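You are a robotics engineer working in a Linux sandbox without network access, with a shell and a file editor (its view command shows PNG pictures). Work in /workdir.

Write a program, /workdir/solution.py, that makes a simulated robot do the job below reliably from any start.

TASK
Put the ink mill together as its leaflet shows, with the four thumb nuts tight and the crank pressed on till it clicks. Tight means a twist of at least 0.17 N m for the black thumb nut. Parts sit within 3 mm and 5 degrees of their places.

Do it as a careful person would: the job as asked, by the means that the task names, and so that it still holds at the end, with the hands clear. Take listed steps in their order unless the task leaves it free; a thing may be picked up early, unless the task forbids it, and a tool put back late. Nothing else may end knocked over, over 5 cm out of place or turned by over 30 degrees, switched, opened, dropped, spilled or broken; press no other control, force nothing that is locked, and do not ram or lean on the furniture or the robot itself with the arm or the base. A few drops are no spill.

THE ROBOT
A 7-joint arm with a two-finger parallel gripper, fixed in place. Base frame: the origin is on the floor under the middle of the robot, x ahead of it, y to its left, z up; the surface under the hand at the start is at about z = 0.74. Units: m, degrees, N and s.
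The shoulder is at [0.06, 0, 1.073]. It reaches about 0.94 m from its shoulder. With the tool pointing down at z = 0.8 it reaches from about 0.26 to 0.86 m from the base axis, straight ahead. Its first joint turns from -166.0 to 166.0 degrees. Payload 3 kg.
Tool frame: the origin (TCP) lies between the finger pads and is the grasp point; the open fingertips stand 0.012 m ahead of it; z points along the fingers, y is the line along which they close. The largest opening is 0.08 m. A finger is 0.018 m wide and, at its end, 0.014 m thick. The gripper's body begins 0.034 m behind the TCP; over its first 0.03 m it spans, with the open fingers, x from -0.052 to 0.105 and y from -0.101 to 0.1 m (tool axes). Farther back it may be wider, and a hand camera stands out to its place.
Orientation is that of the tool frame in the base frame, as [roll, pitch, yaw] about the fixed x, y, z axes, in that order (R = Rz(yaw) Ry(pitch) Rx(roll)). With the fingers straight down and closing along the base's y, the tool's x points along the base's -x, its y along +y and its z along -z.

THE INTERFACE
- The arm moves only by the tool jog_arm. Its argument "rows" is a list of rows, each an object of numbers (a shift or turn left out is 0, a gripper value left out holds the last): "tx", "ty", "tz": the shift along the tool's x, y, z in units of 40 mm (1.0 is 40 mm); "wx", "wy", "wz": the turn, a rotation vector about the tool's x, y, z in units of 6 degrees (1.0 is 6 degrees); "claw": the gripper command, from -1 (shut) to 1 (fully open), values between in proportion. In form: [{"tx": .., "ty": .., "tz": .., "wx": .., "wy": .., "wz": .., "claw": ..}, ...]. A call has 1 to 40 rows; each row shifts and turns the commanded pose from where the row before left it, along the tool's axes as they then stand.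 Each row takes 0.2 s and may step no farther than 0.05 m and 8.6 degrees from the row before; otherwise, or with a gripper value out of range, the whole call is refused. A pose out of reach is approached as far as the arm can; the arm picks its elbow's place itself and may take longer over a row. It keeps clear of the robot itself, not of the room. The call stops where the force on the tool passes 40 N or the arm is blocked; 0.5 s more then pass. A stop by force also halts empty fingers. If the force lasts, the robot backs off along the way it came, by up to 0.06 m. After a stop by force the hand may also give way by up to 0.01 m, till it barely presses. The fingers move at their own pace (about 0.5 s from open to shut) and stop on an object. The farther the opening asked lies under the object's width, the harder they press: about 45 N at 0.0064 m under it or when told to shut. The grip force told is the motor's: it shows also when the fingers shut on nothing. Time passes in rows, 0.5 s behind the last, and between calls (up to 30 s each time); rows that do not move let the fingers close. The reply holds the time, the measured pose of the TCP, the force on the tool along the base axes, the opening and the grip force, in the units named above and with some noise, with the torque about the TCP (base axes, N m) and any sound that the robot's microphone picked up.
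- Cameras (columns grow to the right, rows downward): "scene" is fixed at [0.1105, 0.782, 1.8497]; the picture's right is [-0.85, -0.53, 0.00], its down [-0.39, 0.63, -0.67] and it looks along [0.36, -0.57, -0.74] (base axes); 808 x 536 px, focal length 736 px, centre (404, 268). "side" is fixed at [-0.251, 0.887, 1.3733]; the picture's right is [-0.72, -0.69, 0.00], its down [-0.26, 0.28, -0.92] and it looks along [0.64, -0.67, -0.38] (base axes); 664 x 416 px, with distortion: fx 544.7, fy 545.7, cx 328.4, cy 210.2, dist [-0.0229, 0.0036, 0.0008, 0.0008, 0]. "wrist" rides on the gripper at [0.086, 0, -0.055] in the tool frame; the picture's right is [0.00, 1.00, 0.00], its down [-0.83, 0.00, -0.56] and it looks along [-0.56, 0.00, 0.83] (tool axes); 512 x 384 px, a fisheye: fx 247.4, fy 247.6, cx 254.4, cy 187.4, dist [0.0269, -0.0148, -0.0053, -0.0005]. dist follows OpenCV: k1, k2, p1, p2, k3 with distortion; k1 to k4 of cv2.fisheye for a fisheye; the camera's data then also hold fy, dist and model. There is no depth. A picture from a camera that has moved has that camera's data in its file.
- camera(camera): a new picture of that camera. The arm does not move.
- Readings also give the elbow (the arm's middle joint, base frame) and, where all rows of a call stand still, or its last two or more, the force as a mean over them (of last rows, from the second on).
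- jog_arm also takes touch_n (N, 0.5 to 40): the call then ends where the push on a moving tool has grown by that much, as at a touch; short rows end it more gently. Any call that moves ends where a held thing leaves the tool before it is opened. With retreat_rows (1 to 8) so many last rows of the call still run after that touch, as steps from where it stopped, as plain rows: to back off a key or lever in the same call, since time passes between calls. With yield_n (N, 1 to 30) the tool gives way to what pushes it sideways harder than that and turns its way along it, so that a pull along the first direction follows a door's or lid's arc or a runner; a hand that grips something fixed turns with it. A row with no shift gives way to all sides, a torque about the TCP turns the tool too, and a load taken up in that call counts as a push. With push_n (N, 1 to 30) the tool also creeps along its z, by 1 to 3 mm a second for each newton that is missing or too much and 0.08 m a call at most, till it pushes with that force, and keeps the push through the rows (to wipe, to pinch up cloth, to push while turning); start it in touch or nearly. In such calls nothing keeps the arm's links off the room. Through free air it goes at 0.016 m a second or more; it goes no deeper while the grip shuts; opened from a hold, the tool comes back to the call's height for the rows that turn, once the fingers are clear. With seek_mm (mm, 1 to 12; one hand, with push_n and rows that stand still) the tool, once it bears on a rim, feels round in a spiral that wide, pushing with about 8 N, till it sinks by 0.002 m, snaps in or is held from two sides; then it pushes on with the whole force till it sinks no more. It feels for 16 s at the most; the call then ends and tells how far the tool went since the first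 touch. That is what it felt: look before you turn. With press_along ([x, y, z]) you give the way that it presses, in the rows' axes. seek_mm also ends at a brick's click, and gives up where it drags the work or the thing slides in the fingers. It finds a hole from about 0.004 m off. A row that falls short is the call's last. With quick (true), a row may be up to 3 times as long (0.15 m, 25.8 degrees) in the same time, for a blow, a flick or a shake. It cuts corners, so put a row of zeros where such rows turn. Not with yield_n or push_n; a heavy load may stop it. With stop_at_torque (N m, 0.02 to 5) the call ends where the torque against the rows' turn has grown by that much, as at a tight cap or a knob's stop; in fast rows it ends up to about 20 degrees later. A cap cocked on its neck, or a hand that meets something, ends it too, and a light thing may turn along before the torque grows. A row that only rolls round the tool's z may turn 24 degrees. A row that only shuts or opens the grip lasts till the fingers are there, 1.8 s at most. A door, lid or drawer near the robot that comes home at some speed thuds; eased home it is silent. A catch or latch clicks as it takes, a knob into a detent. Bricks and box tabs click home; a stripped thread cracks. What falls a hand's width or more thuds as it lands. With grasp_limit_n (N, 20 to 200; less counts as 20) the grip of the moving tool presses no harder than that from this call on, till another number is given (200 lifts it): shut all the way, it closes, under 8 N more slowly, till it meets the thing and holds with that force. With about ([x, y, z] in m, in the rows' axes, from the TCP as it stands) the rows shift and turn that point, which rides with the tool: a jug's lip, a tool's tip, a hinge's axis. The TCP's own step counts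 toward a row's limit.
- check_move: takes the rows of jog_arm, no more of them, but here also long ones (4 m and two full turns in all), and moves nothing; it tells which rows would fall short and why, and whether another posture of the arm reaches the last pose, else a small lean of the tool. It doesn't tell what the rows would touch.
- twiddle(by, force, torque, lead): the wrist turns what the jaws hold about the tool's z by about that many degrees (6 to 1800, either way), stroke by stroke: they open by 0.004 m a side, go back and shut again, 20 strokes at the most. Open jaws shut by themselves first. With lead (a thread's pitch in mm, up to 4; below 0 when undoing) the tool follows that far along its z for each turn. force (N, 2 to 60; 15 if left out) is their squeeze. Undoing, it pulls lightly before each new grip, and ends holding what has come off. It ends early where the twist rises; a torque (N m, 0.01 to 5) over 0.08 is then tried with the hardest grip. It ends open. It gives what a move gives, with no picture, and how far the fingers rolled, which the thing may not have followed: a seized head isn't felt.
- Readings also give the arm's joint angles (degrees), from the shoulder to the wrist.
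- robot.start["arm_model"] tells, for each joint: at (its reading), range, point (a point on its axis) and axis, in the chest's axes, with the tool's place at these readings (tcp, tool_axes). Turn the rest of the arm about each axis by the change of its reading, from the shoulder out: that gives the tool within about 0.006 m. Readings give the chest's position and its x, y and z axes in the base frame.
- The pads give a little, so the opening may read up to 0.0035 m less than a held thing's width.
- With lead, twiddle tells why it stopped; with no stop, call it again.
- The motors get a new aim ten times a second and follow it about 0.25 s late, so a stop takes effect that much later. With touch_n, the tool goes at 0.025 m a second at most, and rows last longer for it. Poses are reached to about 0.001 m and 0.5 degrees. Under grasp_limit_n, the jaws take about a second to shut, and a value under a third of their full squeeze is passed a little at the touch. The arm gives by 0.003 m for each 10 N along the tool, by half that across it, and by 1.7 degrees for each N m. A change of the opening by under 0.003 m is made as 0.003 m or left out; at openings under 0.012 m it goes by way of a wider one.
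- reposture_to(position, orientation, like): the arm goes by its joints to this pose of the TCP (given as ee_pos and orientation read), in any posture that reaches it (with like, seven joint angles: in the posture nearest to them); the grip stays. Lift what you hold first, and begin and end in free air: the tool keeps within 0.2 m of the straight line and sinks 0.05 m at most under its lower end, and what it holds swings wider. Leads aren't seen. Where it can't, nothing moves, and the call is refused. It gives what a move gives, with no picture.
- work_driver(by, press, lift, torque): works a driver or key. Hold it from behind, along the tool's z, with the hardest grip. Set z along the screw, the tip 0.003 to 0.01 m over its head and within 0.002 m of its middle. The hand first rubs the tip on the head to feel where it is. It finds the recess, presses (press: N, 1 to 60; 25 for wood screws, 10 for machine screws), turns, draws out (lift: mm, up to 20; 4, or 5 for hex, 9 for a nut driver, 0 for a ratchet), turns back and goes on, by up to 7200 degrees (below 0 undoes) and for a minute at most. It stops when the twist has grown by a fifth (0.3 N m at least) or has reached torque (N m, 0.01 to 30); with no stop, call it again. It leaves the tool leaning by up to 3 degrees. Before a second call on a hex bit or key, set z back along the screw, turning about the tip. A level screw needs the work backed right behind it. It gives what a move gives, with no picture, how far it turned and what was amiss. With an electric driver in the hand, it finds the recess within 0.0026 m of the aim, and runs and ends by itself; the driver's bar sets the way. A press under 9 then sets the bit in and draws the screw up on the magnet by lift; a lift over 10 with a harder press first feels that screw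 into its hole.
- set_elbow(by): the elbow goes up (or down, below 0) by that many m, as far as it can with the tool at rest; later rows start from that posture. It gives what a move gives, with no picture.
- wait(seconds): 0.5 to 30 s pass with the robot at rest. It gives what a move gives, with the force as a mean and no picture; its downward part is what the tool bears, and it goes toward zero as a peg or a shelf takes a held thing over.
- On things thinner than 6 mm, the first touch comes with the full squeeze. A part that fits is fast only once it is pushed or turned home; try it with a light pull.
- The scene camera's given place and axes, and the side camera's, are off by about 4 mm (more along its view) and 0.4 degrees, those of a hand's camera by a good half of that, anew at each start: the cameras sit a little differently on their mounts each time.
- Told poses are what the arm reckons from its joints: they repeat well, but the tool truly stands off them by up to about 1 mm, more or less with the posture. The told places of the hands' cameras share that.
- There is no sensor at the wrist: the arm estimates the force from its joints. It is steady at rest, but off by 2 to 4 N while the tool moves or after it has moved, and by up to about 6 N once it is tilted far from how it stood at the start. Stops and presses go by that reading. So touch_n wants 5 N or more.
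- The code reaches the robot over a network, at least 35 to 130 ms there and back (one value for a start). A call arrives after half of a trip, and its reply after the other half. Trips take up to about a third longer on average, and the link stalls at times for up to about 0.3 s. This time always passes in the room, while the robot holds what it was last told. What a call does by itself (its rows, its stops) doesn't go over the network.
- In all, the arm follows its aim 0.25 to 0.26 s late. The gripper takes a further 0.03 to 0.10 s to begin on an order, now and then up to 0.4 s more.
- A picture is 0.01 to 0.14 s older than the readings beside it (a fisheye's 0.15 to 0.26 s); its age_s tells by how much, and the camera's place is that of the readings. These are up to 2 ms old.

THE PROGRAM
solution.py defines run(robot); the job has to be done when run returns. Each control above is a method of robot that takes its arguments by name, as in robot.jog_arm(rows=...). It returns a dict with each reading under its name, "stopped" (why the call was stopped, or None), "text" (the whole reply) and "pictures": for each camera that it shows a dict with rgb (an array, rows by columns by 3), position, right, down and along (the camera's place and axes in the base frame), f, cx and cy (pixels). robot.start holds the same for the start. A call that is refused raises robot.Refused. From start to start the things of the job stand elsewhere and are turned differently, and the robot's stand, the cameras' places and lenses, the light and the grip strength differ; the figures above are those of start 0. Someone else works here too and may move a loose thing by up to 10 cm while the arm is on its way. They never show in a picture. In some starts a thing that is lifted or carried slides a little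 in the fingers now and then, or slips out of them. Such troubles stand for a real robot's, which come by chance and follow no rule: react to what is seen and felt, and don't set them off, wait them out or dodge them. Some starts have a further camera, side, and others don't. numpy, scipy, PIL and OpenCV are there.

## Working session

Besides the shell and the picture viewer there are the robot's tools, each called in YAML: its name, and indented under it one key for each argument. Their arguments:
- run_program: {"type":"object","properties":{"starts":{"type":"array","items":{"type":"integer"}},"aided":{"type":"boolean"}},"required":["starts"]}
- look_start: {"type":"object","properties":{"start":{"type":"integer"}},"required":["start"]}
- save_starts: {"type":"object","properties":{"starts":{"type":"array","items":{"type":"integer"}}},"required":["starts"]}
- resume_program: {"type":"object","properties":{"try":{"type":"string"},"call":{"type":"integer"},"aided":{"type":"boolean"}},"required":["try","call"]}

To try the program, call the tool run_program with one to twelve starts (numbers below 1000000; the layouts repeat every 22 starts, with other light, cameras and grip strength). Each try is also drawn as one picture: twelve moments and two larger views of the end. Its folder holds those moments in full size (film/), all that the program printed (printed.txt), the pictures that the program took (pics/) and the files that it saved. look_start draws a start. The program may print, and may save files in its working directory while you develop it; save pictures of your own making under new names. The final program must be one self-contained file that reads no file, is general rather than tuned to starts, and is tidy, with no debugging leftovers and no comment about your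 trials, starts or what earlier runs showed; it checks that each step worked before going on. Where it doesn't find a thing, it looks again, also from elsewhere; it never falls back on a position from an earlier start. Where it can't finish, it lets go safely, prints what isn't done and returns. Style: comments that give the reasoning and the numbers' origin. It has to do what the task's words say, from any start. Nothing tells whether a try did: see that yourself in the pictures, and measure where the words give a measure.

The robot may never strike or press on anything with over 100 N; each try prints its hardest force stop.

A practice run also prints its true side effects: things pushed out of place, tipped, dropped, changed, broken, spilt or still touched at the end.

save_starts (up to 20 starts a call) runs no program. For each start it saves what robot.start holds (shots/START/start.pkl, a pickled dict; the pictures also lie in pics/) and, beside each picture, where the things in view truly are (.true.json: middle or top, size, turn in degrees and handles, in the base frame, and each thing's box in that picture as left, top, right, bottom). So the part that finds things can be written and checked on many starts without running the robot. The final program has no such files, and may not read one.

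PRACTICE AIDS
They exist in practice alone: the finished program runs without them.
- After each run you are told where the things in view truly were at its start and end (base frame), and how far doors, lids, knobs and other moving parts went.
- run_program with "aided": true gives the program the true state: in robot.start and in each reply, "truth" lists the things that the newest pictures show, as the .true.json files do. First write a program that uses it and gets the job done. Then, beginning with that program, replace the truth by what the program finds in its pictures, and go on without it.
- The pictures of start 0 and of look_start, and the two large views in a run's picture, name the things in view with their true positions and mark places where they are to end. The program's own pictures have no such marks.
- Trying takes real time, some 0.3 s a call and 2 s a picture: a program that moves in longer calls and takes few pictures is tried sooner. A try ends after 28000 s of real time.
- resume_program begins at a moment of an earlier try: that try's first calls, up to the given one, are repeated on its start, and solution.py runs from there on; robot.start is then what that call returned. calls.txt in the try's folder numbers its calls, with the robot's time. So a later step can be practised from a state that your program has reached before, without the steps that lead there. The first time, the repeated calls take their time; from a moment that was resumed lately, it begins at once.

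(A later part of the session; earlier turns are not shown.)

```bash
cd /workdir; sed -n 600,1150p solution.py
```

```text
# the light and the camera's cast. The ranges span a part's lit and shaded faces.
COLOURS = {
    "green": ((100, 180), (0.16, 1), (0, 9)),
    "blue": ((205, 240), (0.22, 1), (0.2, 9)),
    "brass": ((31, 62), (0.25, 1), (0.2, 9)),
    "brown": ((10, 32), (0.25, 0.78), (0.15, 1.0)),
    "copper": ((10, 36), (0.48, 1), (0.3, 9)),
    "red": ((-15, 12), (0.35, 1), (0.2, 9)),
    "black": ((-60, 300), (0, 0.25), (0, 0.63)),
    "sheen": ((-60, 300), (0, 0.25), (0, 0.88)),  # black that faces up
    "white": ((-60, 300), (0, 0.18), (1.4, 9)),  # white that faces up
    "shiny": ((-60, 300), (0, 0.18), (1.12, 9)),  # steel that faces up
    "steel": ((-60, 300), (0, 0.2), (0, 9)),
    "dull": ((-60, 300), (0, 0.2), (0, 1.3)),
    "table": ((-60, 300), (0, 0.12), (0.62, 1.2)),
}


def tints(view):
    """Red and blue against green (logarithms) at every fourth pixel.

    With them come the pixels that are plain (greyish and not dark), and those of
    them that lie in the arm's workspace, where the table is sure to be.
    """
    grid, small = view.grid(4), view.smooth[::4, ::4] + 1
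    plain = view.inside(grid) & (small.min(2) > 0.55 * small.max(2)) & (small.max(2) > 30)
    off = np.linalg.norm(view.on_level(grid, TABLE_Z)[..., :2] - (0.45, 0), axis=-1)
    near = plain & (off < 0.5)
    return np.log(small[..., ::2] / small[..., 1:2]), plain, near if near.sum() > 500 else plain


def table_tint(view):
    """In a wide view the table has the commonest plain colour: climbs to the peak of the tints."""
    tint, _, near = tints(view)
    peak = np.median(tint[near], axis=0)
    for width in (0.1, 0.06, 0.04):
        weights = np.exp(-0.5 * np.sum((tint[near] - peak) ** 2, axis=1) / width ** 2)
        peak = np.average(tint[near], axis=0, weights=weights + 1e-9)
    return peak


def colour_maps(view):
    """For each colour a map of where it shows in the picture; "open" is what isn't covered."""
    if not hasattr(view, "maps"):
        peak = table_tint(view) if view.tint is None else view.tint
        tint, plain, near = tints(view)
        grey = np.exp(-0.5 * np.sum((tint - peak) ** 2, axis=2) / 0.04 ** 2) * plain
        grid, green = view.grid(4), view.smooth[::4, ::4, 1] + 1
        light = np.full_like(green, np.median(green[grey * near >= 0.5 * np.max(grey * near)]))
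        for width, blur in ((0.35, 16), (0.15, 7)):  # follow the shadows, pass over the things
            w = (grey * np.exp(-0.5 * (np.log(green / light) / width) ** 2)).astype(np.float32)
            light = ((cv2.GaussianBlur(w * green, (0, 0), blur) + 0.01 * light)
                     / (cv2.GaussianBlur(w, (0, 0), blur) + 0.01))
        table = cv2.resize(light, tuple(view.size))[..., None] * np.exp([peak[0], 0, peak[1]])
        hsv = cv2.cvtColor(((view.smooth + 1) / table).astype(np.float32), cv2.COLOR_RGB2HSV)
        hsv[..., 0] = (hsv[..., 0] + 60) % 360 - 60
        seen = view.inside(view.grid())
        view.maps = {name: (cv2.inRange(hsv, *np.array(box, float).T) > 0) & seen
                     for name, box in COLOURS.items()}
        behind = covered(view, view.eye + view.rays(grid).reshape(-1, 3), view.cover, MM)
        view.maps["open"] = seen & (cv2.resize(np.float32(behind).reshape(grid.shape[:2]),
                                               tuple(view.size)) == 0)
    return view.maps


def edge_maps(view):
    """For each of eight directions, how steep an edge runs across it near each pixel, 0 to 1."""
    if not hasattr(view, "slopes"):
        gx, gy = (cv2.Sobel(view.smooth, -1, *d, scale=0.125) for d in ((1, 0), (0, 1)))
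        view.slopes = []
        for a in np.arange(8) * np.pi / 8:
            along, over = (np.sqrt(((gx * c + gy * s) ** 2).sum(2))
                           for c, s in ((np.cos(a), np.sin(a)), (-np.sin(a), np.cos(a))))
            slope = np.maximum(over - along, 0).astype(np.float32)
            view.slopes.append(cv2.blur(cv2.dilate(slope / (slope + 8), np.ones((3, 3))), (3, 3)))
        view.slopes = np.array(view.slopes)
    return view.slopes


def shows(view, colour, pixels):
    """Whether these pixels have that colour."""
    u, v = np.clip(np.rint(pixels).astype(int), 0, view.size - 1).T
    return colour_maps(view)[colour][v, u]


def blobs(view, colour, cover):
    """Patches of a colour: the area (m^2), points on the table behind it, whether it is cut short.

    The patches are taken a second time without their thin parts, which may
    join a thing to a shadow or to its neighbour.
    """
    maps, found = colour_maps(view), []
    v, u = np.nonzero(maps[colour] & maps["open"])
    floor = view.on_level(np.c_[u, v], TABLE_Z)
    keep = np.flatnonzero((np.linalg.norm(floor[:, :2] - SHOULDER[:2], axis=1) < 1.05)  # in reach
                          & (unit(floor - view.eye)[:, 2] < -0.55))  # not seen at too flat an angle
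    keep = keep[~covered(view, floor[keep], cover, 2 * MM)]
    v, u, floor = v[keep], u[keep], floor[keep]
    area = (np.linalg.norm(floor - view.eye, axis=1) / view.focal[0]) ** 2  # of each pixel
    mask = np.zeros(view.rgb.shape[:2], np.uint8)
    mask[v, u] = 1
    border = cv2.dilate(np.uint8(~maps["open"] | (maps[colour] & (mask == 0))),
                        np.ones((5, 5), np.uint8))[v, u] > 0
    for thin in (3, 11):  # pixels: specks of grain, and bridges
        disc = cv2.getStructuringElement(cv2.MORPH_ELLIPSE, (thin, thin))
        core = cv2.dilate(cv2.morphologyEx(mask, cv2.MORPH_OPEN, disc), np.ones((3, 3), np.uint8))
        label = cv2.connectedComponents(core)[1][v, u]
        for k in np.flatnonzero(np.bincount(label, minlength=1) > 15):
            size, blob = area[label == k].sum(), floor[label == k]
            if k and not any(np.linalg.norm(blob.mean(0) - b.mean(0)) < 0.004 for _, b, _ in found):
                found.append((size, blob[::len(blob) // 120 + 1],
                              thin > 3 or border[label == k].any()))
    return found


class Kind:
    """One kind of part: its shape, the colours that give it away and the ways it can lie.

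    `rests` are turns of the shape, the usual ones first, and `usual` is their
    number; `period` is the turn about the vertical that leaves it looking the
    same. A hold is a place for the TCP, the line of closing and the width there.
    `plain` tells how plainly the part stands out where it usually lies.
    """

    def __init__(self, name, shape, seeds, period, rests=(pose(),), usual=1, holds=(), grain=2.0,
                 plain=1.0):
        self.name, self.shape, self.period = name, shape, period
        self.usual, self.plain = usual, plain
        self.holds = [(np.array(at) * MM, axis, width * MM) for at, axis, width in holds]
        self.skin, self.normals, self.colours = shape.skin(grain * MM)
        self.seeds = {c: (self.skin[self.colours == c].mean(0),  # its middle, its mean outline
                          np.sum(self.colours == c) * (grain * MM) ** 2 / 4) for c in seeds}
        self.middle, self.radius = shape.middle, shape.radius
        self.centre = self.skin.mean(0)  # near enough its centre of mass
        self.rests = [shift(z=R[2, 3] - apply(pose(R=R[:3, :3]), shape.corners)[:, 2].min())
                      @ pose(R=R[:3, :3]) for R in rests]
        painted = np.flatnonzero([colour is not None for colour in self.colours])
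        self.painted = painted[::len(painted) // 500 + 1]
        self.core = (self.skin - 1.5 * MM * self.normals)[self.painted]  # no other thing is there
        self.points = np.r_[shape.skin(4 * MM)[0], shape.corners]  # what the hand may not touch

    def height(self, T):
        """How high over the table the part's lowest point is."""
        return apply(T, self.shape.corners)[:, 2].min() - TABLE_Z

    def on_table(self, T):
        return raised(T, -self.height(T))

    def tilt(self, T):
        """By how many degrees the part lies off its usual rests."""
        return min(angle(T[2, :3], rest[2, :3]) for rest in self.rests[:self.usual])

    def rests_about(self, T, axis):
        """The turns about a level axis after which the part lies still on the table.

        These are the lows of its centre of mass. With each comes how far it
        could be tipped either way and still fall back. All are in degrees.
        """
        angles = np.arange(-180, 180)
        arms = (self.shape.corners - self.centre) @ T[:3, :3].T
        height = -(np.outer(np.cos(np.radians(angles)), arms[:, 2])
                   + np.outer(np.sin(np.radians(angles)), arms @ cross(EZ, axis))).min(1)
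        rising = np.roll(height, -1) > height
        highs = angles[np.roll(rising, 1) & ~rising]
        return [(low, ((low - highs) % 360).min(), ((highs - low) % 360).min())
                for low in angles[rising & ~np.roll(rising, 1)]]

    def likeness(self, view, T, cover=None):
        """The share of the part's visible skin that has the right colour.

        With `cover` given, also tells what share of the skin is in sight at all.
        """
        eye, pick = apply(inv(T), view.eye), self.painted
        facing = np.sum(unit(eye - self.skin[pick]) * self.normals[pick], axis=1)
        pick, facing = pick[facing > 0.2], facing[facing > 0.2]  # the outline's colours are blurred
        if cover is not None:
            own = self.shape.hides(self.skin[pick], eye)
            pick, facing = pick[~own], facing[~own]
        world = apply(T, self.skin[pick])
        pixels = view.project(world)
        weight = facing * view.inside(pixels) * (
            shows(view, "open", pixels) if cover is None
            else ~covered(view, world, [*cover, *view.cover]))
        right, colours = np.zeros(len(pick)), self.colours[pick]
        up = self.normals[pick] @ T[2, :3] > 0.75  # the light comes from above
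        colours[((colours == "shiny") | (colours == "white")) & ~up] = "steel"
        colours[(colours == "black") & up] = "sheen"
        for colour in set(colours):
            right[colours == colour] = shows(view, colour, pixels[colours == colour])
        share = weight @ right / max(weight.sum(), 1e-9)
        return share if cover is None else (share, weight.sum() / max(facing.sum(), 1e-9))


# A find's mark is a product of three shares (see `examine`): over SURE each is
# about 0.8 or more; under LIKELY, 0.7 each, it is taken for a brush or a shadow.
# Under FAINT, 0.6 each, even a part that is expected there is taken to be gone.
SURE, LIKELY, FAINT = 0.55, 0.33, 0.2

# How far a thing may be from where it is expected: along x, y, z (m) and about them (rad).
ON_TABLE = (0.02, 0.02, 1e-6, 1e-6, 1e-6, 0.5)
PROPPED = (0.01, 0.01, 0.01, 0.2, 0.2, 0.3)  # it has fallen against another thing
NARROW, WIDE = (5, 3, 2), (14, 8, 4, 2, 2)  # how many pixels away edges are sought, round by round


def fit(shape, views, T, spread=ON_TABLE, reaches=NARROW, cover=(), axes=None):
    """Moves a shape till its edges meet those in the views.

    `spread` tells how far it may well lie from T, along and about `axes`: by
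    default the base's axes, through the shape's middle. Gives the pose and
    the share of its edges that were seen.
    """
    if axes is None:
        axes = pose(apply(T, shape.corners.mean(0)))
    rest, x = inv(axes) @ T, np.zeros(6)
    for reach in reaches:
        edges = [Edges(v, shape, axes @ motion(x) @ rest, reach, [*cover, *v.cover]) for v in views]

        def misses(y):
            return np.concatenate([e.misses(axes @ motion(y) @ rest) for e in edges])

        x = solve(misses, np.concatenate([e.weight for e in edges]), x, spread, 0.45 * reach)
    T = axes @ motion(x) @ rest
    return T, np.average([e.support(T) for e in edges],
                         weights=[len(e.points) + 1e-9 for e in edges])


def guesses(kind, view, blob, colour, rest):
    """Poses of a part, resting that way, that would explain a blob; the best first.

    The part is turned about the blob's middle in steps that move its ends by 8 mm,
    well within the reach of a fit. The three best turns are then shifted uphill.
    """
    anchor = apply(rest, kind.seeds[colour][0])
    middle = blob.mean(0) + anchor[2] / (view.eye[2] - TABLE_Z) * (view.eye - blob.mean(0))

    def posed(x):
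        return (shift(*middle[:2], TABLE_Z) @ turn(EZ, x[2])
                @ shift(x[0] - anchor[0], x[1] - anchor[1]) @ rest)

    @functools.lru_cache(maxsize=None)
    def outline(yaw):
        eye = apply(inv(posed((0, 0, yaw))), view.eye)
        points, tangents = (a[::len(a) // 150 + 1] for a in kind.shape.outline(eye))
        return np.array([points, points + MM * tangents])

    def merit(x):
        T = posed(x)
        at, beyond = view.project(apply(T, outline(round(x[2], -1))))
        way = np.rint(np.arctan2(*(beyond - at).T[::-1]) * 8 / np.pi).astype(int) % 8
        u, v = np.clip(np.rint(at).astype(int), 0, view.size - 1).T
        return (edge_maps(view)[way, v, u].mean() * kind.likeness(view, T)
                * covered(view, blob, [(kind.shape, T)], 1.5 * MM).mean())

    step = min(15, np.degrees(0.008 / kind.radius))
    period = kind.period if rest is kind.rests[0] else 360
    yaws = np.linspace(0, period, max(1, int(period / step)), endpoint=False)
    merits = np.array([merit((0, 0, a)) for a in yaws])
    peaks = np.flatnonzero((merits >= np.roll(merits, 1)) & (merits >= np.roll(merits, -1))
                           & (merits > max(0.05, 0.7 * merits.max())))
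    found = []
    for k in sorted(peaks, key=lambda k: -merits[k])[:3]:
        x, best = np.array([0, 0, yaws[k]]), merits[k]
        for size in (6, 2):
            for move in np.diag([size * MM, size * MM, step * size / 12 * (period > 0)]):
                for sign in SIDES:
                    while move.any() and (better := merit(x + sign * move)) > best + 1e-3:
                        x, best = x + sign * move, better
        found.append((best, posed(x)))
    return [T for best, T in sorted(found, key=lambda f: -f[0]) if best > 0.1]


def on_bare_table(kind, view, T, cover):
    """The share of a band 2 to 6 mm round the part that shows the table."""
    eye, own = apply(inv(T), view.eye), kind.skin[::len(kind.skin) // 150 + 1]
    u, v = across(kind.middle - eye)
    band = np.concatenate([own + 6 * MM * way for way in (u, v, -u, -v)])
    band = apply(T, band[~kind.shape.hides(eye + 2 * (band - eye), eye, 2 * MM)])
    pixels = view.project(band)
    pixels = pixels[view.inside(pixels)]
    pixels = pixels[~covered(view, view.on_level(pixels, TABLE_Z), [*cover, *view.cover], 2 * MM)]
    return (np.sum(shows(view, "dull", pixels)) + 1) / (len(pixels) + 1)


def overlap(kind, T, shape, place, share=0.05):
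    """Whether more than that share of a part at T would lie inside another thing."""
    T = inv(place) @ T
    return (np.linalg.norm(apply(T, kind.middle) - shape.middle) < kind.radius + shape.radius
            and np.mean(shape.depth(apply(T, kind.core)) > 0) > share)


def examine(kind, views, T, cover, reaches=NARROW, spread=ON_TABLE):
    """Fits a part that lies on the table to the views that show it best.

    Gives its pose and a mark from 0 to 1: the share of its edges that are
    seen, times the share of its skin that has the right colour, times the
    share of bare table round it.
    """
    middle = apply(T, kind.middle)
    # Of the four nearest views the best is used, and a second one if it is nearly as good.
    near = [v for v in views if v.inside(v.project(middle), 8)]
    near = sorted(near, key=lambda v: np.linalg.norm(v.eye - middle) / v.focal[0])[:4]
    sight = [kind.likeness(v, T, cover)[1] / np.linalg.norm(v.eye - middle) for v in near]
    best = [near[k] for k in np.argsort(sight)[::-1][:2] if sight[k] > 0.65 * max(sight) > 0]
    if not best:
        return T, 0.0
    # Rounded edges look up to 1.5 mm lower than they are, which a second view notices.
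    level, spread = T[2, 3], np.maximum(spread, (0, 0, 0.5 * MM * (len(best) - 1), 0, 0, 0))
    T, support = fit(kind.shape, best, T, spread, reaches, cover)
    if any(overlap(kind, T, shape, place) for shape, place in cover):
        return T, 0.0
    # A part needs 80 % of bare table round it and 60 % of itself in sight for the full mark.
    shares, seen = np.array([kind.likeness(v, T, cover) for v in best]).T
    shares *= [min(1, 1.25 * on_bare_table(kind, v, T, cover)) for v in best]
    mark = support * np.average(shares, weights=seen + 1e-9) * min(1, 1.7 * seen.max()) / kind.plain
    return raised(T, np.clip(level - T[2, 3], 0, 1.5 * MM)), mark


def examine_fallen(kind, views, T, cover, reaches=NARROW):
    """As `examine`, for a part that may also lean on something.

    More freedom always fits a little better, so that has to win by a fifth.
    """
    flat, mark = examine(kind, views, T, cover, reaches)
    if mark < 0.7:
        propped, other = examine(kind, views, flat, cover, WIDE, PROPPED)
        highest = max(0.025, kind.height(T) + 0.005)  # it may lie on a low thing, such as the base
        if -0.003 < kind.height(propped) < highest and 0.8 * other > mark:
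            return propped, 0.8 * other
    return flat, mark


def detect(kinds, views, cover, fallen=False):
    """Parts of these kinds in the views, outside `cover`: (mark, kind, pose), the best first.

    Parts that have `fallen` may lie any way up.
    """
    patches = []
    for colour in {c for kind in kinds for c in kind.seeds}:
        for view in views:
            for area, blob, cut in blobs(view, colour, cover):
                pixel = np.linalg.norm(blob.mean(0) - view.eye) / view.focal[0]
                patches.append(((cut, pixel), view, colour, area, blob))
    # Whole and sharp patches come first; one that a sure find explains is passed over.
    # A patch may be from a fifth (half hidden) to 2.5 times the part's mean outline.
    found = []
    for _, view, colour, area, blob in sorted(patches, key=lambda p: p[0]):
        sure = [(kind.shape, T) for mark, kind, T in found if mark > SURE]
        if covered(view, blob, sure, 3 * MM).mean() > 0.85:
            continue
        for kind in kinds:
            if colour in kind.seeds and 0.2 < area / kind.seeds[colour][1] < 2.5:
                for rest in kind.rests[:None if fallen else kind.usual]:
                    for T in guesses(kind, view, blob, colour, rest):
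                        others = [other for other in sure if not overlap(kind, T, *other)]
                        T, mark = (examine_fallen if fallen else examine)(
                            kind, views, T, [*cover, *others])
                        found.append((mark, kind, T))
    kept = []
    for mark, kind, T in sorted(found, key=lambda f: -f[0]):
        if mark > FAINT and not any(overlap(kind, T, k.shape, place) for _, k, place in kept):
            kept.append((mark, kind, T))
    return kept


def identify(kind, views, T, cover):
    """Tells from close views how a part lies near T: as thought, end for end, or another way up."""
    middle = apply(T, kind.middle)
    found = [examine_fallen(kind, views, about(middle, turn(EZ, a)) @ T, cover, WIDE)
             for a in (0, 180)]
    found += [(other, mark) for mark, _, other in detect([kind], views, cover, fallen=True)
              if np.linalg.norm(apply(other, kind.middle) - middle) < kind.radius + 0.01]
    return max(found, key=lambda f: f[1])


def heights_of(things, centre):
    """A function that tells how high these posed shapes reach at points near a place."""
    heights = np.full((400, 400), TABLE_Z)  # cells of 2 mm

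    def cells(points):
        steps = np.rint((points - centre)[..., :2].T / (2 * MM)).astype(int)
        return tuple(np.clip(steps + 200, 0, 399))

    for shape, T in things:
        skin = apply(T, shape.skin(MM)[0])
        np.maximum.at(heights, cells(skin), skin[:, 2])
    heights = cv2.erode(heights, np.ones((3, 3), np.uint8))  # some play for poses that aren't exact
    return lambda points: heights[cells(points)].T


def detect_on_mill(kind, views, frame, cover):
    """As `detect`, for one part that has fallen onto the mill and may lie at any height and slant.

    Poses are drawn by lot and let down till they touch. Those that cover most of
    the part's colour are then varied, each by itself, and fitted to the edges.
    """
    rng, colour = np.random.default_rng(0), next(iter(kind.seeds))
    height = heights_of([thing for thing in cover if thing[0] is not LEAFLET.shape], frame[:3, 3])
    painted = rng.choice(np.flatnonzero(kind.colours == colour), 80)
    body = np.r_[kind.skin[painted], rng.choice(kind.skin, 60)] - kind.middle

    def let_down(places, turns):
        points = places[:, None] + body @ turns.transpose(0, 2, 1)
        lift = np.max(height(points) - points[..., 2], axis=1)[:, None] * EZ
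        spots = points[:, :len(painted)] + lift[:, None]
        right = np.mean([shows(v, colour, v.project(spots)).T for v in views], axis=0)
        up = np.maximum(turns[:, 2] @ kind.normals[painted].T, 0)
        return np.sum(up * (right - 0.5), axis=1), places + lift, turns

    def turned(n, degrees):
        return Rotation.from_rotvec(rng.normal(size=(n, 3)) * degrees, degrees=True).as_matrix()

    # Over the base and a little beyond, that is some ten poses to each centimetre square and rest.
    n, kept = 30000, 200
    drawn = let_down(frame[:3, 3] + rng.uniform(-0.13, 0.13, (n, 3)),  # half lie level, half aslant
                     turned(n, rng.choice((0, 20), (n, 1))) @ turned(n, 360 * EZ)
                     @ rng.choice(kind.rests, n)[:, :3, :3])
    merits, places, turns = (a[np.argsort(-drawn[0])[:kept]] for a in drawn)
    for size in np.geomspace(8, 1, 250):  # mm and degrees
        drawn = let_down(places + rng.normal(size=(kept, 3)) * size * MM,
                         turned(kept, size) @ turns)
        better = drawn[0] > merits
        merits[better], places[better], turns[better] = (a[better] for a in drawn)
    T, mark = max((examine(kind, views, pose(places[k], turns[k]) @ pose(-kind.middle), cover,
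                           (8, *NARROW), PROPPED) for k in np.argsort(-merits)[:60]),
                  key=lambda found: found[1])
    return [(mark, kind, T)] if mark > SURE else []


def calibrate(pictures, frame, covers):
    """The hand camera's true seat and the frame's pose, from pictures round the frame."""
    # The camera is off by under 3 mm and 0.4 degrees, by the task; the frame stands flat.
    spread = [3 * MM] * 3 + [0.007] * 3 + [0.02, 0.02, 0.3 * MM, 1e-3, 1e-3, 0.1]
    x, views = np.zeros(12), [View(p) for p in pictures]
    for reach in (16, 10, 6, 4, 3, 2, 2):
        for v in views:
            v.T = v.told @ motion(x[:6])
        edges = [Edges(v, FRAME.shape, frame @ motion(x[6:]), reach, cover)
                 for v, cover in zip(views, covers)]

        def misses(y):
            return np.concatenate([e.misses(frame @ motion(y[6:]), e.view.told @ motion(y[:6]))
                                   for e in edges])

        x = solve(misses, np.concatenate([e.weight for e in edges]), x, spread, 0.45 * reach)
    frame = frame @ motion(x[6:])
    return motion(x[:6]), frame, np.mean([e.support(frame) for e in edges])


def find_leaflet(views, frame):
    """The leaflet stands by the frame and faces the robot; its rim is brighter than all round it.

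    Its print has edges too, so the likeliest places are all fitted. Gives the best, as `fit` does.
    """
    rim, way = LEAFLET.shape.points[::4], LEAFLET.shape.tangents[::4]
    inward = 0.012 * unit(np.cross(way, np.cross(rim.mean(0) - rim, way)))
    places = np.mgrid[-0.4:0.41:0.02, -0.4:0.41:0.02, 0:1].reshape(3, -1).T + frame[:3, 3]
    yaws = heading(frame[:3, 3] - SHOULDER) + np.arange(-60, 61, 5)
    merits = np.zeros((len(places), len(yaws)))
    for view in views:
        light = np.log(cv2.GaussianBlur(view.smooth.mean(2), (0, 0), 1.5) + 5)
        light[~colour_maps(view)["open"] | colour_maps(view)["green"]] = np.nan
        for k, yaw in enumerate(yaws):
            outer, inner = (view.project(apply(turn(EZ, yaw), rim + j * inward) + places[:, None])
                            for j in SIDES)
            brighter = view.sample(inner, light) - view.sample(outer, light)
            merits[:, k] += np.nansum(np.tanh(5 * brighter), axis=1)  # a fifth brighter is plenty
    return max((fit(LEAFLET.shape, views, pose(places[k]) @ turn(EZ, yaws[merits[k].argmax()]),
                    ON_TABLE, (20, *WIDE), [(FRAME.shape, frame)])
                for k in np.argsort(-merits.max(1))[:50]), key=lambda found: found[1])


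def table_edges(views, table, frame, cover):
    """Poses on those edges of the table that are in sight, each with its x axis pointing outward.

    The frame is screwed down square to the table. An edge is a line where the
    `table`'s tint ends, not only here and there as at a thing, but all along.
    """
    grid, edges = np.mgrid[0.25:0.8:0.005, -0.4:0.4:0.01, 0:1].T[0], []
    for axes in (frame @ turn(EZ, yaw) for yaw in range(0, 360, 90)):
        points = apply(axes, grid)
        lines, ends = np.zeros((2, grid.shape[1] - 4))
        for view in views:
            pixels = view.project(points)
            hidden = covered(view, points.reshape(-1, 3), [*cover, *view.cover], 5 * MM)
            seen = (view.inside(pixels) & ~hidden.reshape(grid.shape[:2])
                    & (unit(points - view.eye)[..., 2] < -0.35))  # not at too flat an angle
            colour = np.log(np.maximum(view.sample(pixels), 0) + 1)
            tint = colour[..., ::2] - colour[..., 1:2]
            bare = (seen[:, :-4] & seen[:, 4:]
                    & (np.linalg.norm(tint[:, :-4] - table, axis=2) < 0.05))
            # Over 2 cm the table's own tint changes by under 4 %, its brightness by under 20 %.
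            change = (np.linalg.norm(tint[:, 4:] - tint[:, :-4], axis=2) / 0.04
                      + np.abs(colour[:, 4:, 1] - colour[:, :-4, 1]) / 0.2)
            lines, ends = lines + bare.sum(0), ends + (bare & (change > 1)).sum(0)
        shares = ends / (lines + 3)
        if shares.max() > 0.8:
            edges.append(axes @ shift(grid[0, shares.argmax() + 2, 0]))
    return edges


def round_holds(z, width):
    """Holds all round a part's upright axis."""
    return [((0, 0, z), turn(EZ, a)[:3, 0], width) for a in range(0, 180, 30)]


ON_SIDE, ON_END, UPSIDE_DOWN = turn(EX, 90), turn(EY, 90), turn(EX, 180)
ON_RACK, ON_ARM = shift(z=5.3 * MM), shift(z=-2.4 * MM)  # the crank lies on its arm, not its hub
LEAFLET = Kind("leaflet", leaflet_shape(), [], 360, grain=10)
FRAME = Kind("frame", frame_shape(), ["green"], 360, grain=4)

# The heights of the holds keep the fingertips (12 mm beyond the TCP) above
# what lies round the part in the mill: ribs, collars, the cap bars. The later
# holds are for parts that are hemmed in or have fallen over.
DISH = Kind("dish", dish_shape(), ["blue"], 180, holds=[
    ((0, 0, 20.5), EX, 54), *[((0, k * 38.3, 18), EY, 2.5) for k in SIDES],
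    *[((k * 25.6, 0, 18), EX, 2.5) for k in SIDES]])
BLOCK = Kind("bearing block", block_shape(), ["brass"], 180, (pose(), ON_SIDE, ON_END, UPSIDE_DOWN),
             holds=[((0, 0, 15), EY, 14.8), ((0, 0, 14), EX, 25.8)], grain=1.5)
# The rollers lie on a wooden rack, and the drive roller is as grey as the table.
ROLLER = Kind("white roller", roller_shape(False), ["white"], 360, (ON_RACK, pose()), plain=0.9,
              holds=[((0, 4, 4), EX, 36.4), ((0, 0, 21.5), EY, 55)])
DRIVE = Kind("drive roller", roller_shape(True), ["brown"], 360, (ON_RACK, pose()), plain=0.8,
             holds=[((0, 0, 21.5), EY, 55), ((0, 4, 4), EX, 36.4)])
BAR = Kind("cap bar", bar_shape(), ["shiny"], 180, (pose(), ON_SIDE), holds=[
    ((0, 0, 15.5), EY, 14), *[((k * 42, 0, 14), EY, 14) for k in SIDES],
    *[((0, 0, z), EX, 41.6) for z in (25.5, 21)], ((0, 0, 6), EZ, 12)])
NUT = Kind("thumb nut", nut_shape(), ["black", "brass"], 0,
           (pose(), UPSIDE_DOWN, ON_SIDE, turn(EX, 46.5)),
           holds=[*round_holds(14.5, 23.4), ((0, 0, 8), EZ, 16)])
HOPPER = Kind("hopper", hopper_shape(), ["copper"], 180, (pose(), turn(EY, 68), UPSIDE_DOWN),
              holds=round_holds(33, 44) + [((0, k * 45, 12), EX, 26) for k in SIDES])
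GUARD = Kind("guard", guard_shape(), ["red"], 360, (pose(), ON_SIDE, inv(ON_SIDE)), grain=3, holds=[
    ((0, 0, 75), EY, 15.8), *[((k * 62, 0, 70), EY, 15.8) for k in SIDES],
    *[((k * 66.2, 0, z), EX, 13.4) for k in SIDES for z in (10, 50)]])
CRANK = Kind("crank", crank_shape(), ["brown"], 360,
             (ON_ARM @ ON_END, ON_ARM @ inv(ON_END), inv(ON_SIDE)), usual=2, holds=[
                 ((0, -17, 0), EZ, 17.8), ((0, -19.5, 0), EZ, 17.8), ((0, -25, -39.6), EZ, 14.5),
                 ((0, -3, -24), EY, 5.5), ((0, -14, 0), EX, 17.8)])
WANTED = {DISH: 1, BLOCK: 6, ROLLER: 2, DRIVE: 1, BAR: 2, NUT: 4, HOPPER: 1, GUARD: 1, CRANK: 1}


# ---------------------------------------------------------------- the arm

DOWN = pose(R=np.diag([-1.0, 1.0, -1.0]))  # fingers down, camera on the side of -x
FINGERTIP, WIDEST = 0.012, 0.08  # beyond the TCP, and the jaws' opening, by the task
FLANGE_TO_TCP, WRIST_OFFSET = 0.21, 0.088  # from the arm model's joint axes
UPPER_ARM, FOREARM = 0.3266, 0.3928  # shoulder to elbow to wrist
FOREARM_RADIUS = 0.075  # from the fixed cameras' pictures, with some air
LONGEST = 0.7145  # of the two together, with the elbow still bent the right way
TOUCH = 6  # N; the force reading is off by up to 4 N in motion
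WARY = {"touch_n": 2 * TOUCH}  # on a long way it drifts by more
```

```bash
cd /workdir; sed -n 1325,1790p solution.py
```

```text
# ---------------------------------------------------------------- planning

WORK_AREA = 0.5  # round the frame; the neighbour's things stand beyond it
AMPLE = 12 * MM  # room for the hand that covers the errors of the arm and of the pictures
RELEASE = 3 * MM  # how far each finger backs off a seated part
TALLEST = 0.135  # the finished mill (115 mm) and some air
HOVER = 0.055  # over a grip: the fingertips clear the part and the camera is near it
NEARBY = (0.03, 20)  # m and degrees: so short a way is gone straight
LINE_UP = 18  # mm before its narrow fit, where a part stops to be looked at: room for a slide

# Plans are weighed by cost. One point is 7 mm less room than the 10 mm that
# are wanted, or 10 degrees of skew, or 33 degrees of lean.
DETOUR = 5.0  # taking a part twice
AWKWARD = 0.7 * DETOUR  # from here on it pays to look for something better

# Manners of gripping: by how many degrees the line of closing is turned and
# tilted off the part's own, and by how many mm the hand stays back. The bolder
# ones are for the rim of the arm's reach, and are only tried above a cost.
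SQUARE = [(0, 0, 0)]
SKEWED = [(0, 0, 7), (0, 0, 11), (0, 0, 19), *sorted({
    (k * twist, j * tilt, back) for j in SIDES for k in SIDES for twist, tilt, back in (
        (0, 8, 0), (0, 16, 0), (0, 24, 0), (0, 32, 0), (15, 0, 0), (15, 12, 0), (15, 24, 0),
        (30, 0, 0), (30, 12, 0), (15, 0, 17), (30, 0, 17))})]
SHALLOW = [(twist, tilt, 7) for twist in range(-30, 31, 6) for tilt in range(-28, 29, 4)]
MANNERS = ((SQUARE, 0), (SKEWED, AWKWARD), (SHALLOW, 2 * DETOUR))
LEANS = range(-60, 61, 10)  # about the line of closing; beyond, the hand's body meets the table


@dataclasses.dataclass(eq=False)
class Part:
    kind: Kind
    T: np.ndarray
    mark: float = 1.0
    known: bool = True  # there is no doubt what it is and which way round it lies
    studied: bool = False  # it has been looked at from close by
    surveyed: bool = False  # so has what stands round it
    fitted: bool = False  # it is in the mill, or isn't to be moved at all
    jams: int = 0  # how often it wouldn't go in with its present grip
    faults: int = 0  # how often it was seen to sit badly in the mill
    detours: int = 0  # how often it was put down, upright, for a new grip
    failed: list = dataclasses.field(default_factory=list)  # grips that didn't work


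@dataclasses.dataclass(eq=False)
class Seat:
    """A part's place in the mill's axes, and how it goes in."""
    kind: Kind
    at: tuple  # mm
    entry: float  # mm before that place, where the narrow fit begins
    turns: tuple = (pose(), turn(EZ, 180))  # the turns of the part that are all the same
    way: tuple = (0, 0, -1)
    short: float = 0.0  # mm before that place, where the fingers have to let go
    proud: float = 0.0  # mm before that place, from where it is screwed or clicked home
    tilt: float = 21.0  # the most that the tool may lean there

    def poses(self, frame):
        return [frame @ pose(np.array(self.at) * MM) @ R for R in self.turns]

    def before(self, frame, mm):
        """The shift from the seat to so many mm before it."""
        return pose(-mm * MM * frame[:3, :3] @ self.way)


@dataclasses.dataclass
class Plan:
    part: Part
    cost: float
    grip: np.ndarray  # the tool's pose at the part
    width: float
    opening: float
    in_hand: np.ndarray  # the part's pose in the tool's axes, once the jaws have squared it
    goal: np.ndarray = None  # the part's pose when it is let go
    rest: np.ndarray = None  # where it then lies on the table; None if the goal is its seat


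def leaflet_steps():
    """The seats in the order of the leaflet. The nuts are done up crosswise.

    Each entry is the depth of the slot, stud, pin or bore that guides the part.
    """
    rolls = tuple(turn(EY, a) for a in range(-40, 41, 10))
    spins = tuple(turn(EZ, a) for a in range(0, 360, 30))
    return [
        # Lower down a wall hides the dish from the camera; the fingers meet the ribs round it.
        Seat(DISH, (-PITCH, 0, BASE_TOP), 22, short=0.5),
        *[Seat(BLOCK, (x, k * WALL_Y, SLOT_FLOOR), WALL_TOP - SLOT_FLOOR)
          for k in SIDES for x in (PITCH, 0, -PITCH)],
        *[Seat(ROLLER, (x, 0, AXLE_Z), 14, rolls) for x in (PITCH, -PITCH)],
        Seat(DRIVE, (0, 0, AXLE_Z), 14, rolls),
        Seat(BAR, (0, -WALL_Y, WALL_TOP), STUD_TOP - WALL_TOP),
        # A finger meets the gears here; the bar slides the rest of the way down its studs.
        Seat(BAR, (0, WALL_Y, WALL_TOP), STUD_TOP - WALL_TOP, short=10.5),
        *[Seat(NUT, (j * STUD_X, k * WALL_Y, BAR_TOP), STUD_TOP - BAR_TOP, spins, proud=7, tilt=4)
          for j, k in ((-1, -1), (1, 1), (1, -1), (-1, 1))],
        Seat(HOPPER, (PITCH / 2, 0, BAR_TOP), 10),
        Seat(GUARD, (0, GUARD_Y, BASE_TOP), 20, (pose(),), short=10),  # a finger meets the bar
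        Seat(CRANK, (0, -68, AXLE_Z), 15, (ON_END, inv(ON_END), pose()), way=(0, 1, 0), proud=7),
    ]


def cheapest(plans):
    return min(filter(None, plans), key=lambda plan: plan.cost, default=None)


def on_pads(kind, in_hand, depth, slope):
    """Whether both pads, 18 mm wide, lie that deep on skin that faces them.

    Skin that slopes toward the hand by more than `slope` doesn't count.
    """
    skin, normals = apply(in_hand, kind.skin), kind.normals @ in_hand[:3, :3].T
    facing = normals[(np.abs(skin[:, 0]) < 0.009) & (skin[:, 2] < FINGERTIP - depth)
                     & (normals[:, 2] > -slope), 1]
    return np.any(facing > 0.6) and np.any(facing < -0.6)


def releases(plan):
    """Ways to let a held part go over the table: the cost, its pose then, and its pose at rest.

    Near the table the hand can't lean far. So a part that is being stood up
    may be let go a little early and a little high, to topple the rest of the way.
    """
    kind, y, hand = plan.part.kind, plan.grip[:3, 1], hand_shape(plan.opening).corners
    level = unit(y * (1, 1, 0))
    held = turn(cross(y, level), angle(y, level)) @ plan.grip @ plan.in_hand
    for low, below, above in kind.rests_about(held, level):
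        rest = kind.on_table(turn(level, low) @ held)
        # A rest that a nudge would upset is none, and the hand can't come from under the table.
        if min(below, above) < 4 or angle((rest @ inv(plan.in_hand))[:3, 2], -EZ) > 95:
            continue
        for early in range(-35, 36, 5):
            if -0.75 * below <= early <= 0.75 * above:
                goal = kind.on_table(about(apply(rest, kind.centre), turn(level, early)) @ rest)
                T = goal @ inv(plan.in_hand)
                lean, least = angle(T[:3, 2], -EZ), TABLE_Z + np.where(hand[:, 2] < 0, 5, 0.5) * MM
                drop = max(0, np.max(least - apply(T, hand)[:, 2]))
                if drop < 0.01 and lean < 61:
                    # Lying on its side costs two detours; toppling by 35 degrees, one.
                    cost = (0.11 * kind.tilt(rest) + 0.004 * early ** 2
                            + 0.3 * drop / MM + 0.01 * lean)
                    yield cost, raised(goal, drop), rest


class Bench:
    """What is known to stand on the table, and the ways of the hand between it."""

    def __init__(self, frame, leaflet):
        self.frame = Part(FRAME, frame, fitted=True)
        self.leaflet = Part(LEAFLET, leaflet, fitted=True)
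        self.parts, self.edges = [self.frame, self.leaflet], []
        # Cells of 1 cm that may hold something unknown, such as the neighbour's
        # things. A cell is struck out once the table has been seen through it.
        cells = np.mgrid[-0.7:0.7:0.01, -0.7:0.7:0.01, 0.008:0.13:0.01].reshape(3, -1).T
        cells = apply(frame, cells)
        self.cells = cells[np.linalg.norm(cells[:, :2] - SHOULDER[:2], axis=1) < 1.0]
        self.doubted = np.zeros(len(self.cells), bool)  # it was seen, and not clear
        self.excused = np.zeros(len(self.cells), bool)  # it was seen against a known thing

    def cover(self, but=None):
        """The known things as posed shapes."""
        return [(p.kind.shape, p.T) for p in self.parts if p is not but]

    def loose(self, kind=None, known=None):
        """The parts that aren't fitted yet, the likeliest first."""
        parts = [p for p in self.parts
                 if not p.fitted and kind in (None, p.kind) and known in (None, p.known)]
        return sorted(parts, key=lambda p: -p.mark)

    def on_mill(self, part):
        """Whether some of the part lies over the frame's base."""
        points = apply(inv(self.frame.T) @ part.T, part.kind.points) * (1, 1, 0)
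        return FRAME.shape.depth(points + (0, 0, MM)).max() > 0

    def is_far(self, T):
        return np.linalg.norm((T - self.frame.T)[:2, 3]) > WORK_AREA

    def inside_edges(self, points, walls=False):
        """How far the points keep from the table's edges. Any but the robot's own may be a wall."""
        return min((-apply(inv(edge), points)[..., 0].max() for edge in self.edges
                    if not walls or apply(inv(edge), SHOULDER)[0] < 0), default=np.inf)

    def carve(self, view):
        """Strikes out the cells through which this view shows bare table."""
        grid = view.grid(4)
        known = covered(view, view.on_level(grid.reshape(-1, 2), TABLE_Z), self.cover(), 5 * MM)
        known = cv2.resize(np.float32(known).reshape(grid.shape[:2]), tuple(view.size)) > 0
        clear = cv2.erode(np.uint8(colour_maps(view)["table"]), np.ones((2, 2), np.uint8)) > 0
        pixels = view.project(self.cells)
        seen = view.inside(pixels) & shows(view, "open", pixels)
        u, v = np.clip(np.rint(pixels).astype(int), 0, view.size - 1).T
        keep = ~(seen & clear[v, u] & ~known[v, u])
        self.cells, self.doubted = self.cells[keep], (self.doubted | seen)[keep]
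        self.excused = (self.excused | seen & known[v, u])[keep]

    def room(self, T, opening, but=None):
        """How far hand and forearm keep from the table, walls and known things, up to AMPLE."""
        hand, back = hand_shape(round(opening, 3)), inv(T)
        corners, (elbow, wrist) = apply(T, hand.corners), posture(T)[:2]
        way = unit(elbow - wrist)

        def away(points):
            off = points - wrist - np.outer(np.maximum((points - wrist) @ way, 0), way)
            return np.minimum(-hand.depth(apply(back, points)),
                              np.linalg.norm(off, axis=1) - FOREARM_RADIUS)

        # The fingertips have to come near the table; the rest should keep off it.
        least = min(AMPLE, corners[hand.corners[:, 2] < 0, 2].min() - TABLE_Z - 3 * MM,
                    self.inside_edges(corners, walls=True),
                    min(wrist[2] - TABLE_Z, self.inside_edges(wrist, walls=True)) - FOREARM_RADIUS)
        parts = [part for part in self.parts if part is not but]
        for part, far in zip(parts, away(np.array([apply(p.T, p.kind.middle) for p in parts]))):
            margin = 5 * MM * (part is self.leaflet)  # its top is seen from afar only
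            if least > max(far - part.kind.radius - margin, 0):
                points = apply(part.T, part.kind.points[::4 if part is self.leaflet else 1])
                points = points[points[:, 2] > corners[:, 2].min() - AMPLE]
                least = min(least, away(points).min(initial=1) - margin)
        return least

    def hits(self, T, opening):
        """How many of the cells that may hold something unknown lie in the hand at T."""
        cells = self.cells[self.doubted & ~self.excused]
        cells = cells[np.abs(cells - T[:3, 3]).max(1) < 0.2]
        return np.sum(hand_shape(round(opening, 3)).depth(apply(inv(T), cells)) > -3 * MM)

    def cost(self, T, opening, but=None, least=1.5 * MM):
        """What speaks against having the hand at T; infinite where it can't be there.

        Some 15 doubtful cells are worth a detour, since a few may be shadows. Those
        that are left after a survey from all sides are real, and count four times.
        """
        if not within_reach(T) or (room := self.room(T, opening, but)) < least:
            return np.inf
        hits = self.hits(T, opening) * (1 + 3 * but.surveyed + len(but.failed) if but else 1)
        return 0.15 * max(0, 10 - room / MM) + 0.5 * hits ** 0.85 + 0.5 * (not within_reach(T, -1))

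    def grip(self, part, hold, T, back):
        """The grip on a hold with the tool turned as in T and drawn back by so many mm, or None."""
        kind, (at, axis, width) = part.kind, hold
        at, line, y = apply(part.T, at), part.T[:3, :3] @ axis, T[:3, 1]
        line = line * np.sign(line @ y)
        skew, level = angle(line, y), abs(y[2]) < 0.01
        if skew > 41:  # from 45 degrees on the jaws would turn it the other way
            return None
        squared = about(at, turn(cross(line, y), skew)) @ part.T
        # A leaning fingertip reaches lower with its corner, so the hand stays higher.
        higher = level * (FINGERTIP * (-T[2, 2] - 1) + 0.009 * abs(T[2, 0]))
        T = raised(pose(at, T[:3, :3]), higher) @ shift(z=-back * MM)
        if (not all(within_reach(raised(T, up)) for up in (0.01, HOVER))
                or any(alike(T, B, 0.015, 15) for B in part.failed)):
            return None
        skin = apply(inv(T) @ part.T, kind.skin)
        between = skin[(np.abs(skin[:, 0]) < 0.01) & (skin[:, 2] < FINGERTIP)
                       & (np.abs(skin[:, 1]) < width / 2 + 0.012), 1]
        needed = width if skew < 1 else 2 * np.abs(between).max(initial=width / 2)
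        # The jaws open less where room is short; under 12 mm they would swing wider first.
        for play in (7 * MM, 4 * MM, 2.5 * MM):
            opening = round(min(max(needed + 2 * play, 0.013), WIDEST), 3)
            hand, depth = hand_shape(opening), min(3 * MM, width)
            low = apply(T, hand.corners[hand.corners[:, 2] > 0])[:, 2].min()
            grip = T @ shift(z=max(TABLE_Z + 2 * MM - low, 0) / T[2, 2])
            lying, in_hand = inv(grip) @ part.T, inv(grip) @ squared
            # A round thing that is held above its middle would be squeezed out.
            if not (on_pads(kind, lying, depth, 1) and on_pads(kind, in_hand, depth, 0.1)):
                continue
            # The dish's shape is solid, so a finger inside its thin wall isn't tested.
            if width > 3 * MM and hand.depth(apply(lying, kind.points)).max() > -MM:
                continue
            cost = self.cost(grip, opening, part) + 0.1 * (7 - play / MM)
            if cost < np.inf:
                if level and skew > 3 and any(overlap(kind, squared, *thing, 0)
                                              for thing in self.cover(part)):
                    return None  # in giving way it would hit a neighbour
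                cost += 0.03 * angle(T[:3, 2], -EZ) + 0.1 * skew + 0.2 * back
                cost += DETOUR * (kind is NUT and skew > 12)  # its low head would be squeezed out
                return Plan(part, cost, grip, width, opening, in_hand)
        return None

    def grips(self, part, manner):
        """The ways to take a part where it lies.

        The hand may always lean about the line of closing. With a skew that
        line is also turned or tilted, and the part gives way as the jaws shut.
        """
        found = []
        for rank, hold in enumerate(part.kind.holds):
            line = part.T[:3, :3] @ hold[1]
            if abs(line[2]) > 0.75:  # one finger would have to get under the part
                continue
            all_round = (part.kind in (NUT, HOPPER) and not hold[0][:2].any()
                         and abs(part.T[2, 2]) > 0.9)
            for side, (twist, tilt, back), lean in itertools.product(SIDES, manner, LEANS):
                if twist and all_round:
                    continue
                y = apply(turn(EZ, twist), unit(side * line * (1, 1, 0)))
                T = turn(y, lean) @ pose(R=np.array([cross(y, -EZ), y, -EZ]).T) @ turn(EX, tilt)
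                if plan := self.grip(part, hold, T, back):
                    plan.cost += 0.3 * (rank > 0 and not all_round)
                    # Held at a slant, the hopper shows the camera only one of its holes.
                    plan.cost += part.kind is HOPPER and np.abs(hold[1]).max() < 0.99
                    found.append(plan)
        return found

    def direct(self, seat, grips):
        """The best grip that also suits the seat, or None."""
        best, frame = None, self.frame.T
        for plan, goal in itertools.product(grips, seat.poses(frame)):
            T = seat.before(frame, seat.short) @ goal @ inv(plan.in_hand)
            lean = angle(T[:3, 2], -EZ)
            cost = plan.cost + 0.06 * lean
            if lean > seat.tilt or plan.width < 0.01 or (best and cost >= best.cost):
                continue
            # A nut has to turn about the tool's axis, and the hand has most
            # room for that with its camera on the robot's side.
            if seat.kind is NUT and (np.hypot(*plan.in_hand[:2, 3]) > 2.5 * MM
                                     or abs(polar(T)[5]) > 31):
                continue
            if seat.kind is CRANK and np.linalg.norm(plan.in_hand[:3, 3]) > 0.03:
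                continue  # only a hold on the hub pushes it straight
            opening = plan.width + 2 * RELEASE
            cost += max(self.cost(seat.before(frame, mm) @ T, opening, plan.part, MM / 2)
                        for mm in (0, seat.entry + LINE_UP - seat.short))
            if cost < (best.cost if best else np.inf):
                best = dataclasses.replace(plan, cost=cost, goal=goal, rest=None)
        return best

    def free_spots(self, part):
        """Places on bare table at a handy distance, the roomiest first."""
        bearing = heading(self.frame.T[:3, 3] - SHOULDER)
        spots = np.array([from_polar((r, bearing + a, TABLE_Z, 0, 0, 0))[:3, 3]
                          for r in np.arange(0.40, 0.73, 0.02) for a in range(-40, 41, 2)])
        taken = [apply(p.T, p.kind.points[::5]) for p in self.parts if p is not part]
        taken = np.concatenate([*taken, self.cells[self.cells[:, 2] < TABLE_Z + 0.01]])
        free = cKDTree(taken[:, :2]).query(spots[:, :2])[0] - part.kind.radius
        # The hand reaches 0.11 m sideways, from 4 cm up.
        roomy = cKDTree(taken[taken[:, 2] > TABLE_Z + 0.04, :2]).query(spots[:, :2])[0] - 0.08
        merit = (np.minimum(np.minimum(free, roomy), 0.05)
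                 - 0.03 * np.linalg.norm(spots - part.T[:3, 3], axis=1))
        return [spots[k] for k in np.argsort(-merit) if free[k] > 0.01][:24:6]

    def aside(self, seat, grips):
        """The best way to put a part down on a free spot, upright or nearer to it; or None.

        If it can, it is left turned as in its seat, so that the next grip suits both.
        """
        if not grips:
            return None
        best, part = None, grips[0].part
        ways = [(plan.cost + cost + DETOUR * (1 + part.detours), plan, goal, rest)
                for plan in grips for cost, goal, rest in releases(plan)]
        ways.sort(key=lambda way: way[0])
        wanted = [T[:3, :3] for T in seat.poses(self.frame.T)] if seat.kind is part.kind else []
        for (least, plan, goal, rest), spot, yaw in itertools.product(
                ways[:60], self.free_spots(part), range(0, 360, 30)):
            if best and least >= best.cost:
                break
            there = shift(*spot[:2]) @ turn(EZ, yaw) @ shift(*-apply(rest, part.kind.middle)[:2])
            goal, rest = there @ goal, there @ rest
            cost = least + 0.001 * min(yaw, 360 - yaw) + 0.25 * min(
                (3 - np.sum(R * rest[:3, :3]) for R in wanted), default=0)
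            if not best or cost < best.cost:
                cost += self.cost(goal @ inv(plan.in_hand), plan.opening, part)
                if cost < (best.cost if best else np.inf):
                    best = dataclasses.replace(plan, cost=cost, goal=goal, rest=rest)
        return best

    def plan(self, parts, seat, near=None):
        """Takes one of the parts straight to the seat if that is handy, else to a better place.

        Grips `near` the given one are preferred, so that the hand doesn't waver.
        """
        best = None
        for manner, above in MANNERS:
            if best and best.cost < above:
                break
            grips = [self.grips(part, manner) for part in parts]
            for plan in itertools.chain(*grips):
                plan.cost += near is not None and not alike(plan.grip, near, 0.015, 12)
            fitting = [plan for plan in itertools.chain(*grips) if plan.part.kind is seat.kind]
            best = cheapest([best, self.direct(seat, sorted(fitting, key=lambda plan: plan.cost))])
            if not best or best.cost > DETOUR:
                best = cheapest([best, *(self.aside(seat, some) for some in grips)])
        return best

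    def make_way(self, part, seat):
        """A plan to move a neighbour that keeps the hand from the part, or None."""
        plans = []
        for other in self.loose(known=True):
            apart = np.linalg.norm((other.T - part.T)[:2, 3]) - other.kind.radius - part.kind.radius
            if other is not part and apart < WIDEST:
                self.parts.remove(other)
                freed = self.grips(part, SQUARE) or self.grips(part, SKEWED)
                self.parts.append(other)
                if freed:
                    plans.append(self.plan([other], seat))
        return cheapest(plans)

    def above(self, T, spins):
        """Free poses 0.21 m over a place, or as near to it as the arm gets: one for each spin."""
        far, bearing = polar(T)[:2]
        for spin in spins:
            for pull in (0, 0.05, 0.1, 0.15):
                distance = np.clip(far, 0.32, 0.77) - pull  # the arm's range at that height
                T = from_polar((distance, bearing, TABLE_Z + 0.21, 0, 0, spin))
                if self.cost(T, WIDEST, least=0.01) < np.inf:
                    yield T
                    break

    def overlooks(self, spin):
        """Free poses for views of the whole work area, which overlap by about half."""
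        for x, y in ((0, 0), (0, 1), (-1, 1), (-1, 0), (-1, -1), (0, -1)):
            yield from self.above(self.frame.T @ shift(0.25 * x - 0.02, 0.27 * y), [spin])

    def viewpoints(self, part):
        """Free poses from which the camera sees a part close up: broadside, and then at a slant.

        The camera looks past the fingers, so the hand stands 35 mm to the part's side.
        """
        x, y, _ = apply(part.T, part.kind.middle)
        top = apply(part.T, part.kind.shape.corners)[:, 2].max()
        for turns in ((90, 270), (30, 150, 210, 330)):
            stops = []
            for a, up in itertools.product(turns, (0.05, 0.09, 0.14)):
                over = shift(x, y, top + up) @ turn(EZ, heading(part.T[:3, 0]) + a) @ shift(-0.035)
                for pull in np.arange(0, 0.25, 0.04):
                    T = from_polar(polar(over @ DOWN) - (pull, 0, 0, 0, 0, 0))
                    stops.append((self.cost(T, WIDEST, least=0.01) + 20 * (up + pull), T))
            cost, T = min(stops, key=lambda stop: stop[0])
            if cost < np.inf:
                yield T

    def route(self, A, B, opening, held=None):
        """Rows from A to B: up, across in an arc round the robot, and down; or None.

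        The way is drawn in toward the robot or raised till it has room. `held` is a plan.
        """
        load = apply(held.in_hand, held.part.kind.shape.corners) if held else np.zeros((1, 3))
        hang = max(FINGERTIP, *(np.max(T[2, 3] - apply(T, load)[:, 2]) for T in (A, B)))
        a, b, best = polar(A), polar(B), None
        tries = [(0, 0)] if alike(A, B, *NEARBY) else []
        tries += [(TABLE_Z + TALLEST + hang + more, pull)
                  for more in (0, 0.06) for pull in (0, 0.06, 0.12, 0.2)]
        for height, pull in tries:
            stops = []
            if height:
                tops = [eased(np.r_[x[:2], max(height, min(a[2], b[2])), x[3:]]) for x in (a, b)]
                inner = [np.r_[max(x[0] - pull, min(x[0], 0.4)), x[1:]] for x in tops]
                stops = [tops[0], *inner, tops[1]]
            poses = curved(a, *stops, b)
            room = AMPLE
            for T in poses[:-1]:
                if T[2, 3] > height - MM:
                    room = min(room, self.room(T, opening, held and held.part),
                               -LEAFLET.shape.depth(apply(inv(self.leaflet.T) @ T, load)).max(),
                               1 if within_reach(T, 1) else -1)
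            if not best or room > best[0]:
                best = room, poses
            if room >= AMPLE:
                break
        return [*best[1], B] if best[0] > 0 else None


# ---------------------------------------------------------------- the job

OVERHEAD = 0.32  # over the table: the hand is clear of the leaflet, the tallest thing
ROUND = (-90, 0, 90, 180)  # spins of the hand that take its camera round a place
```

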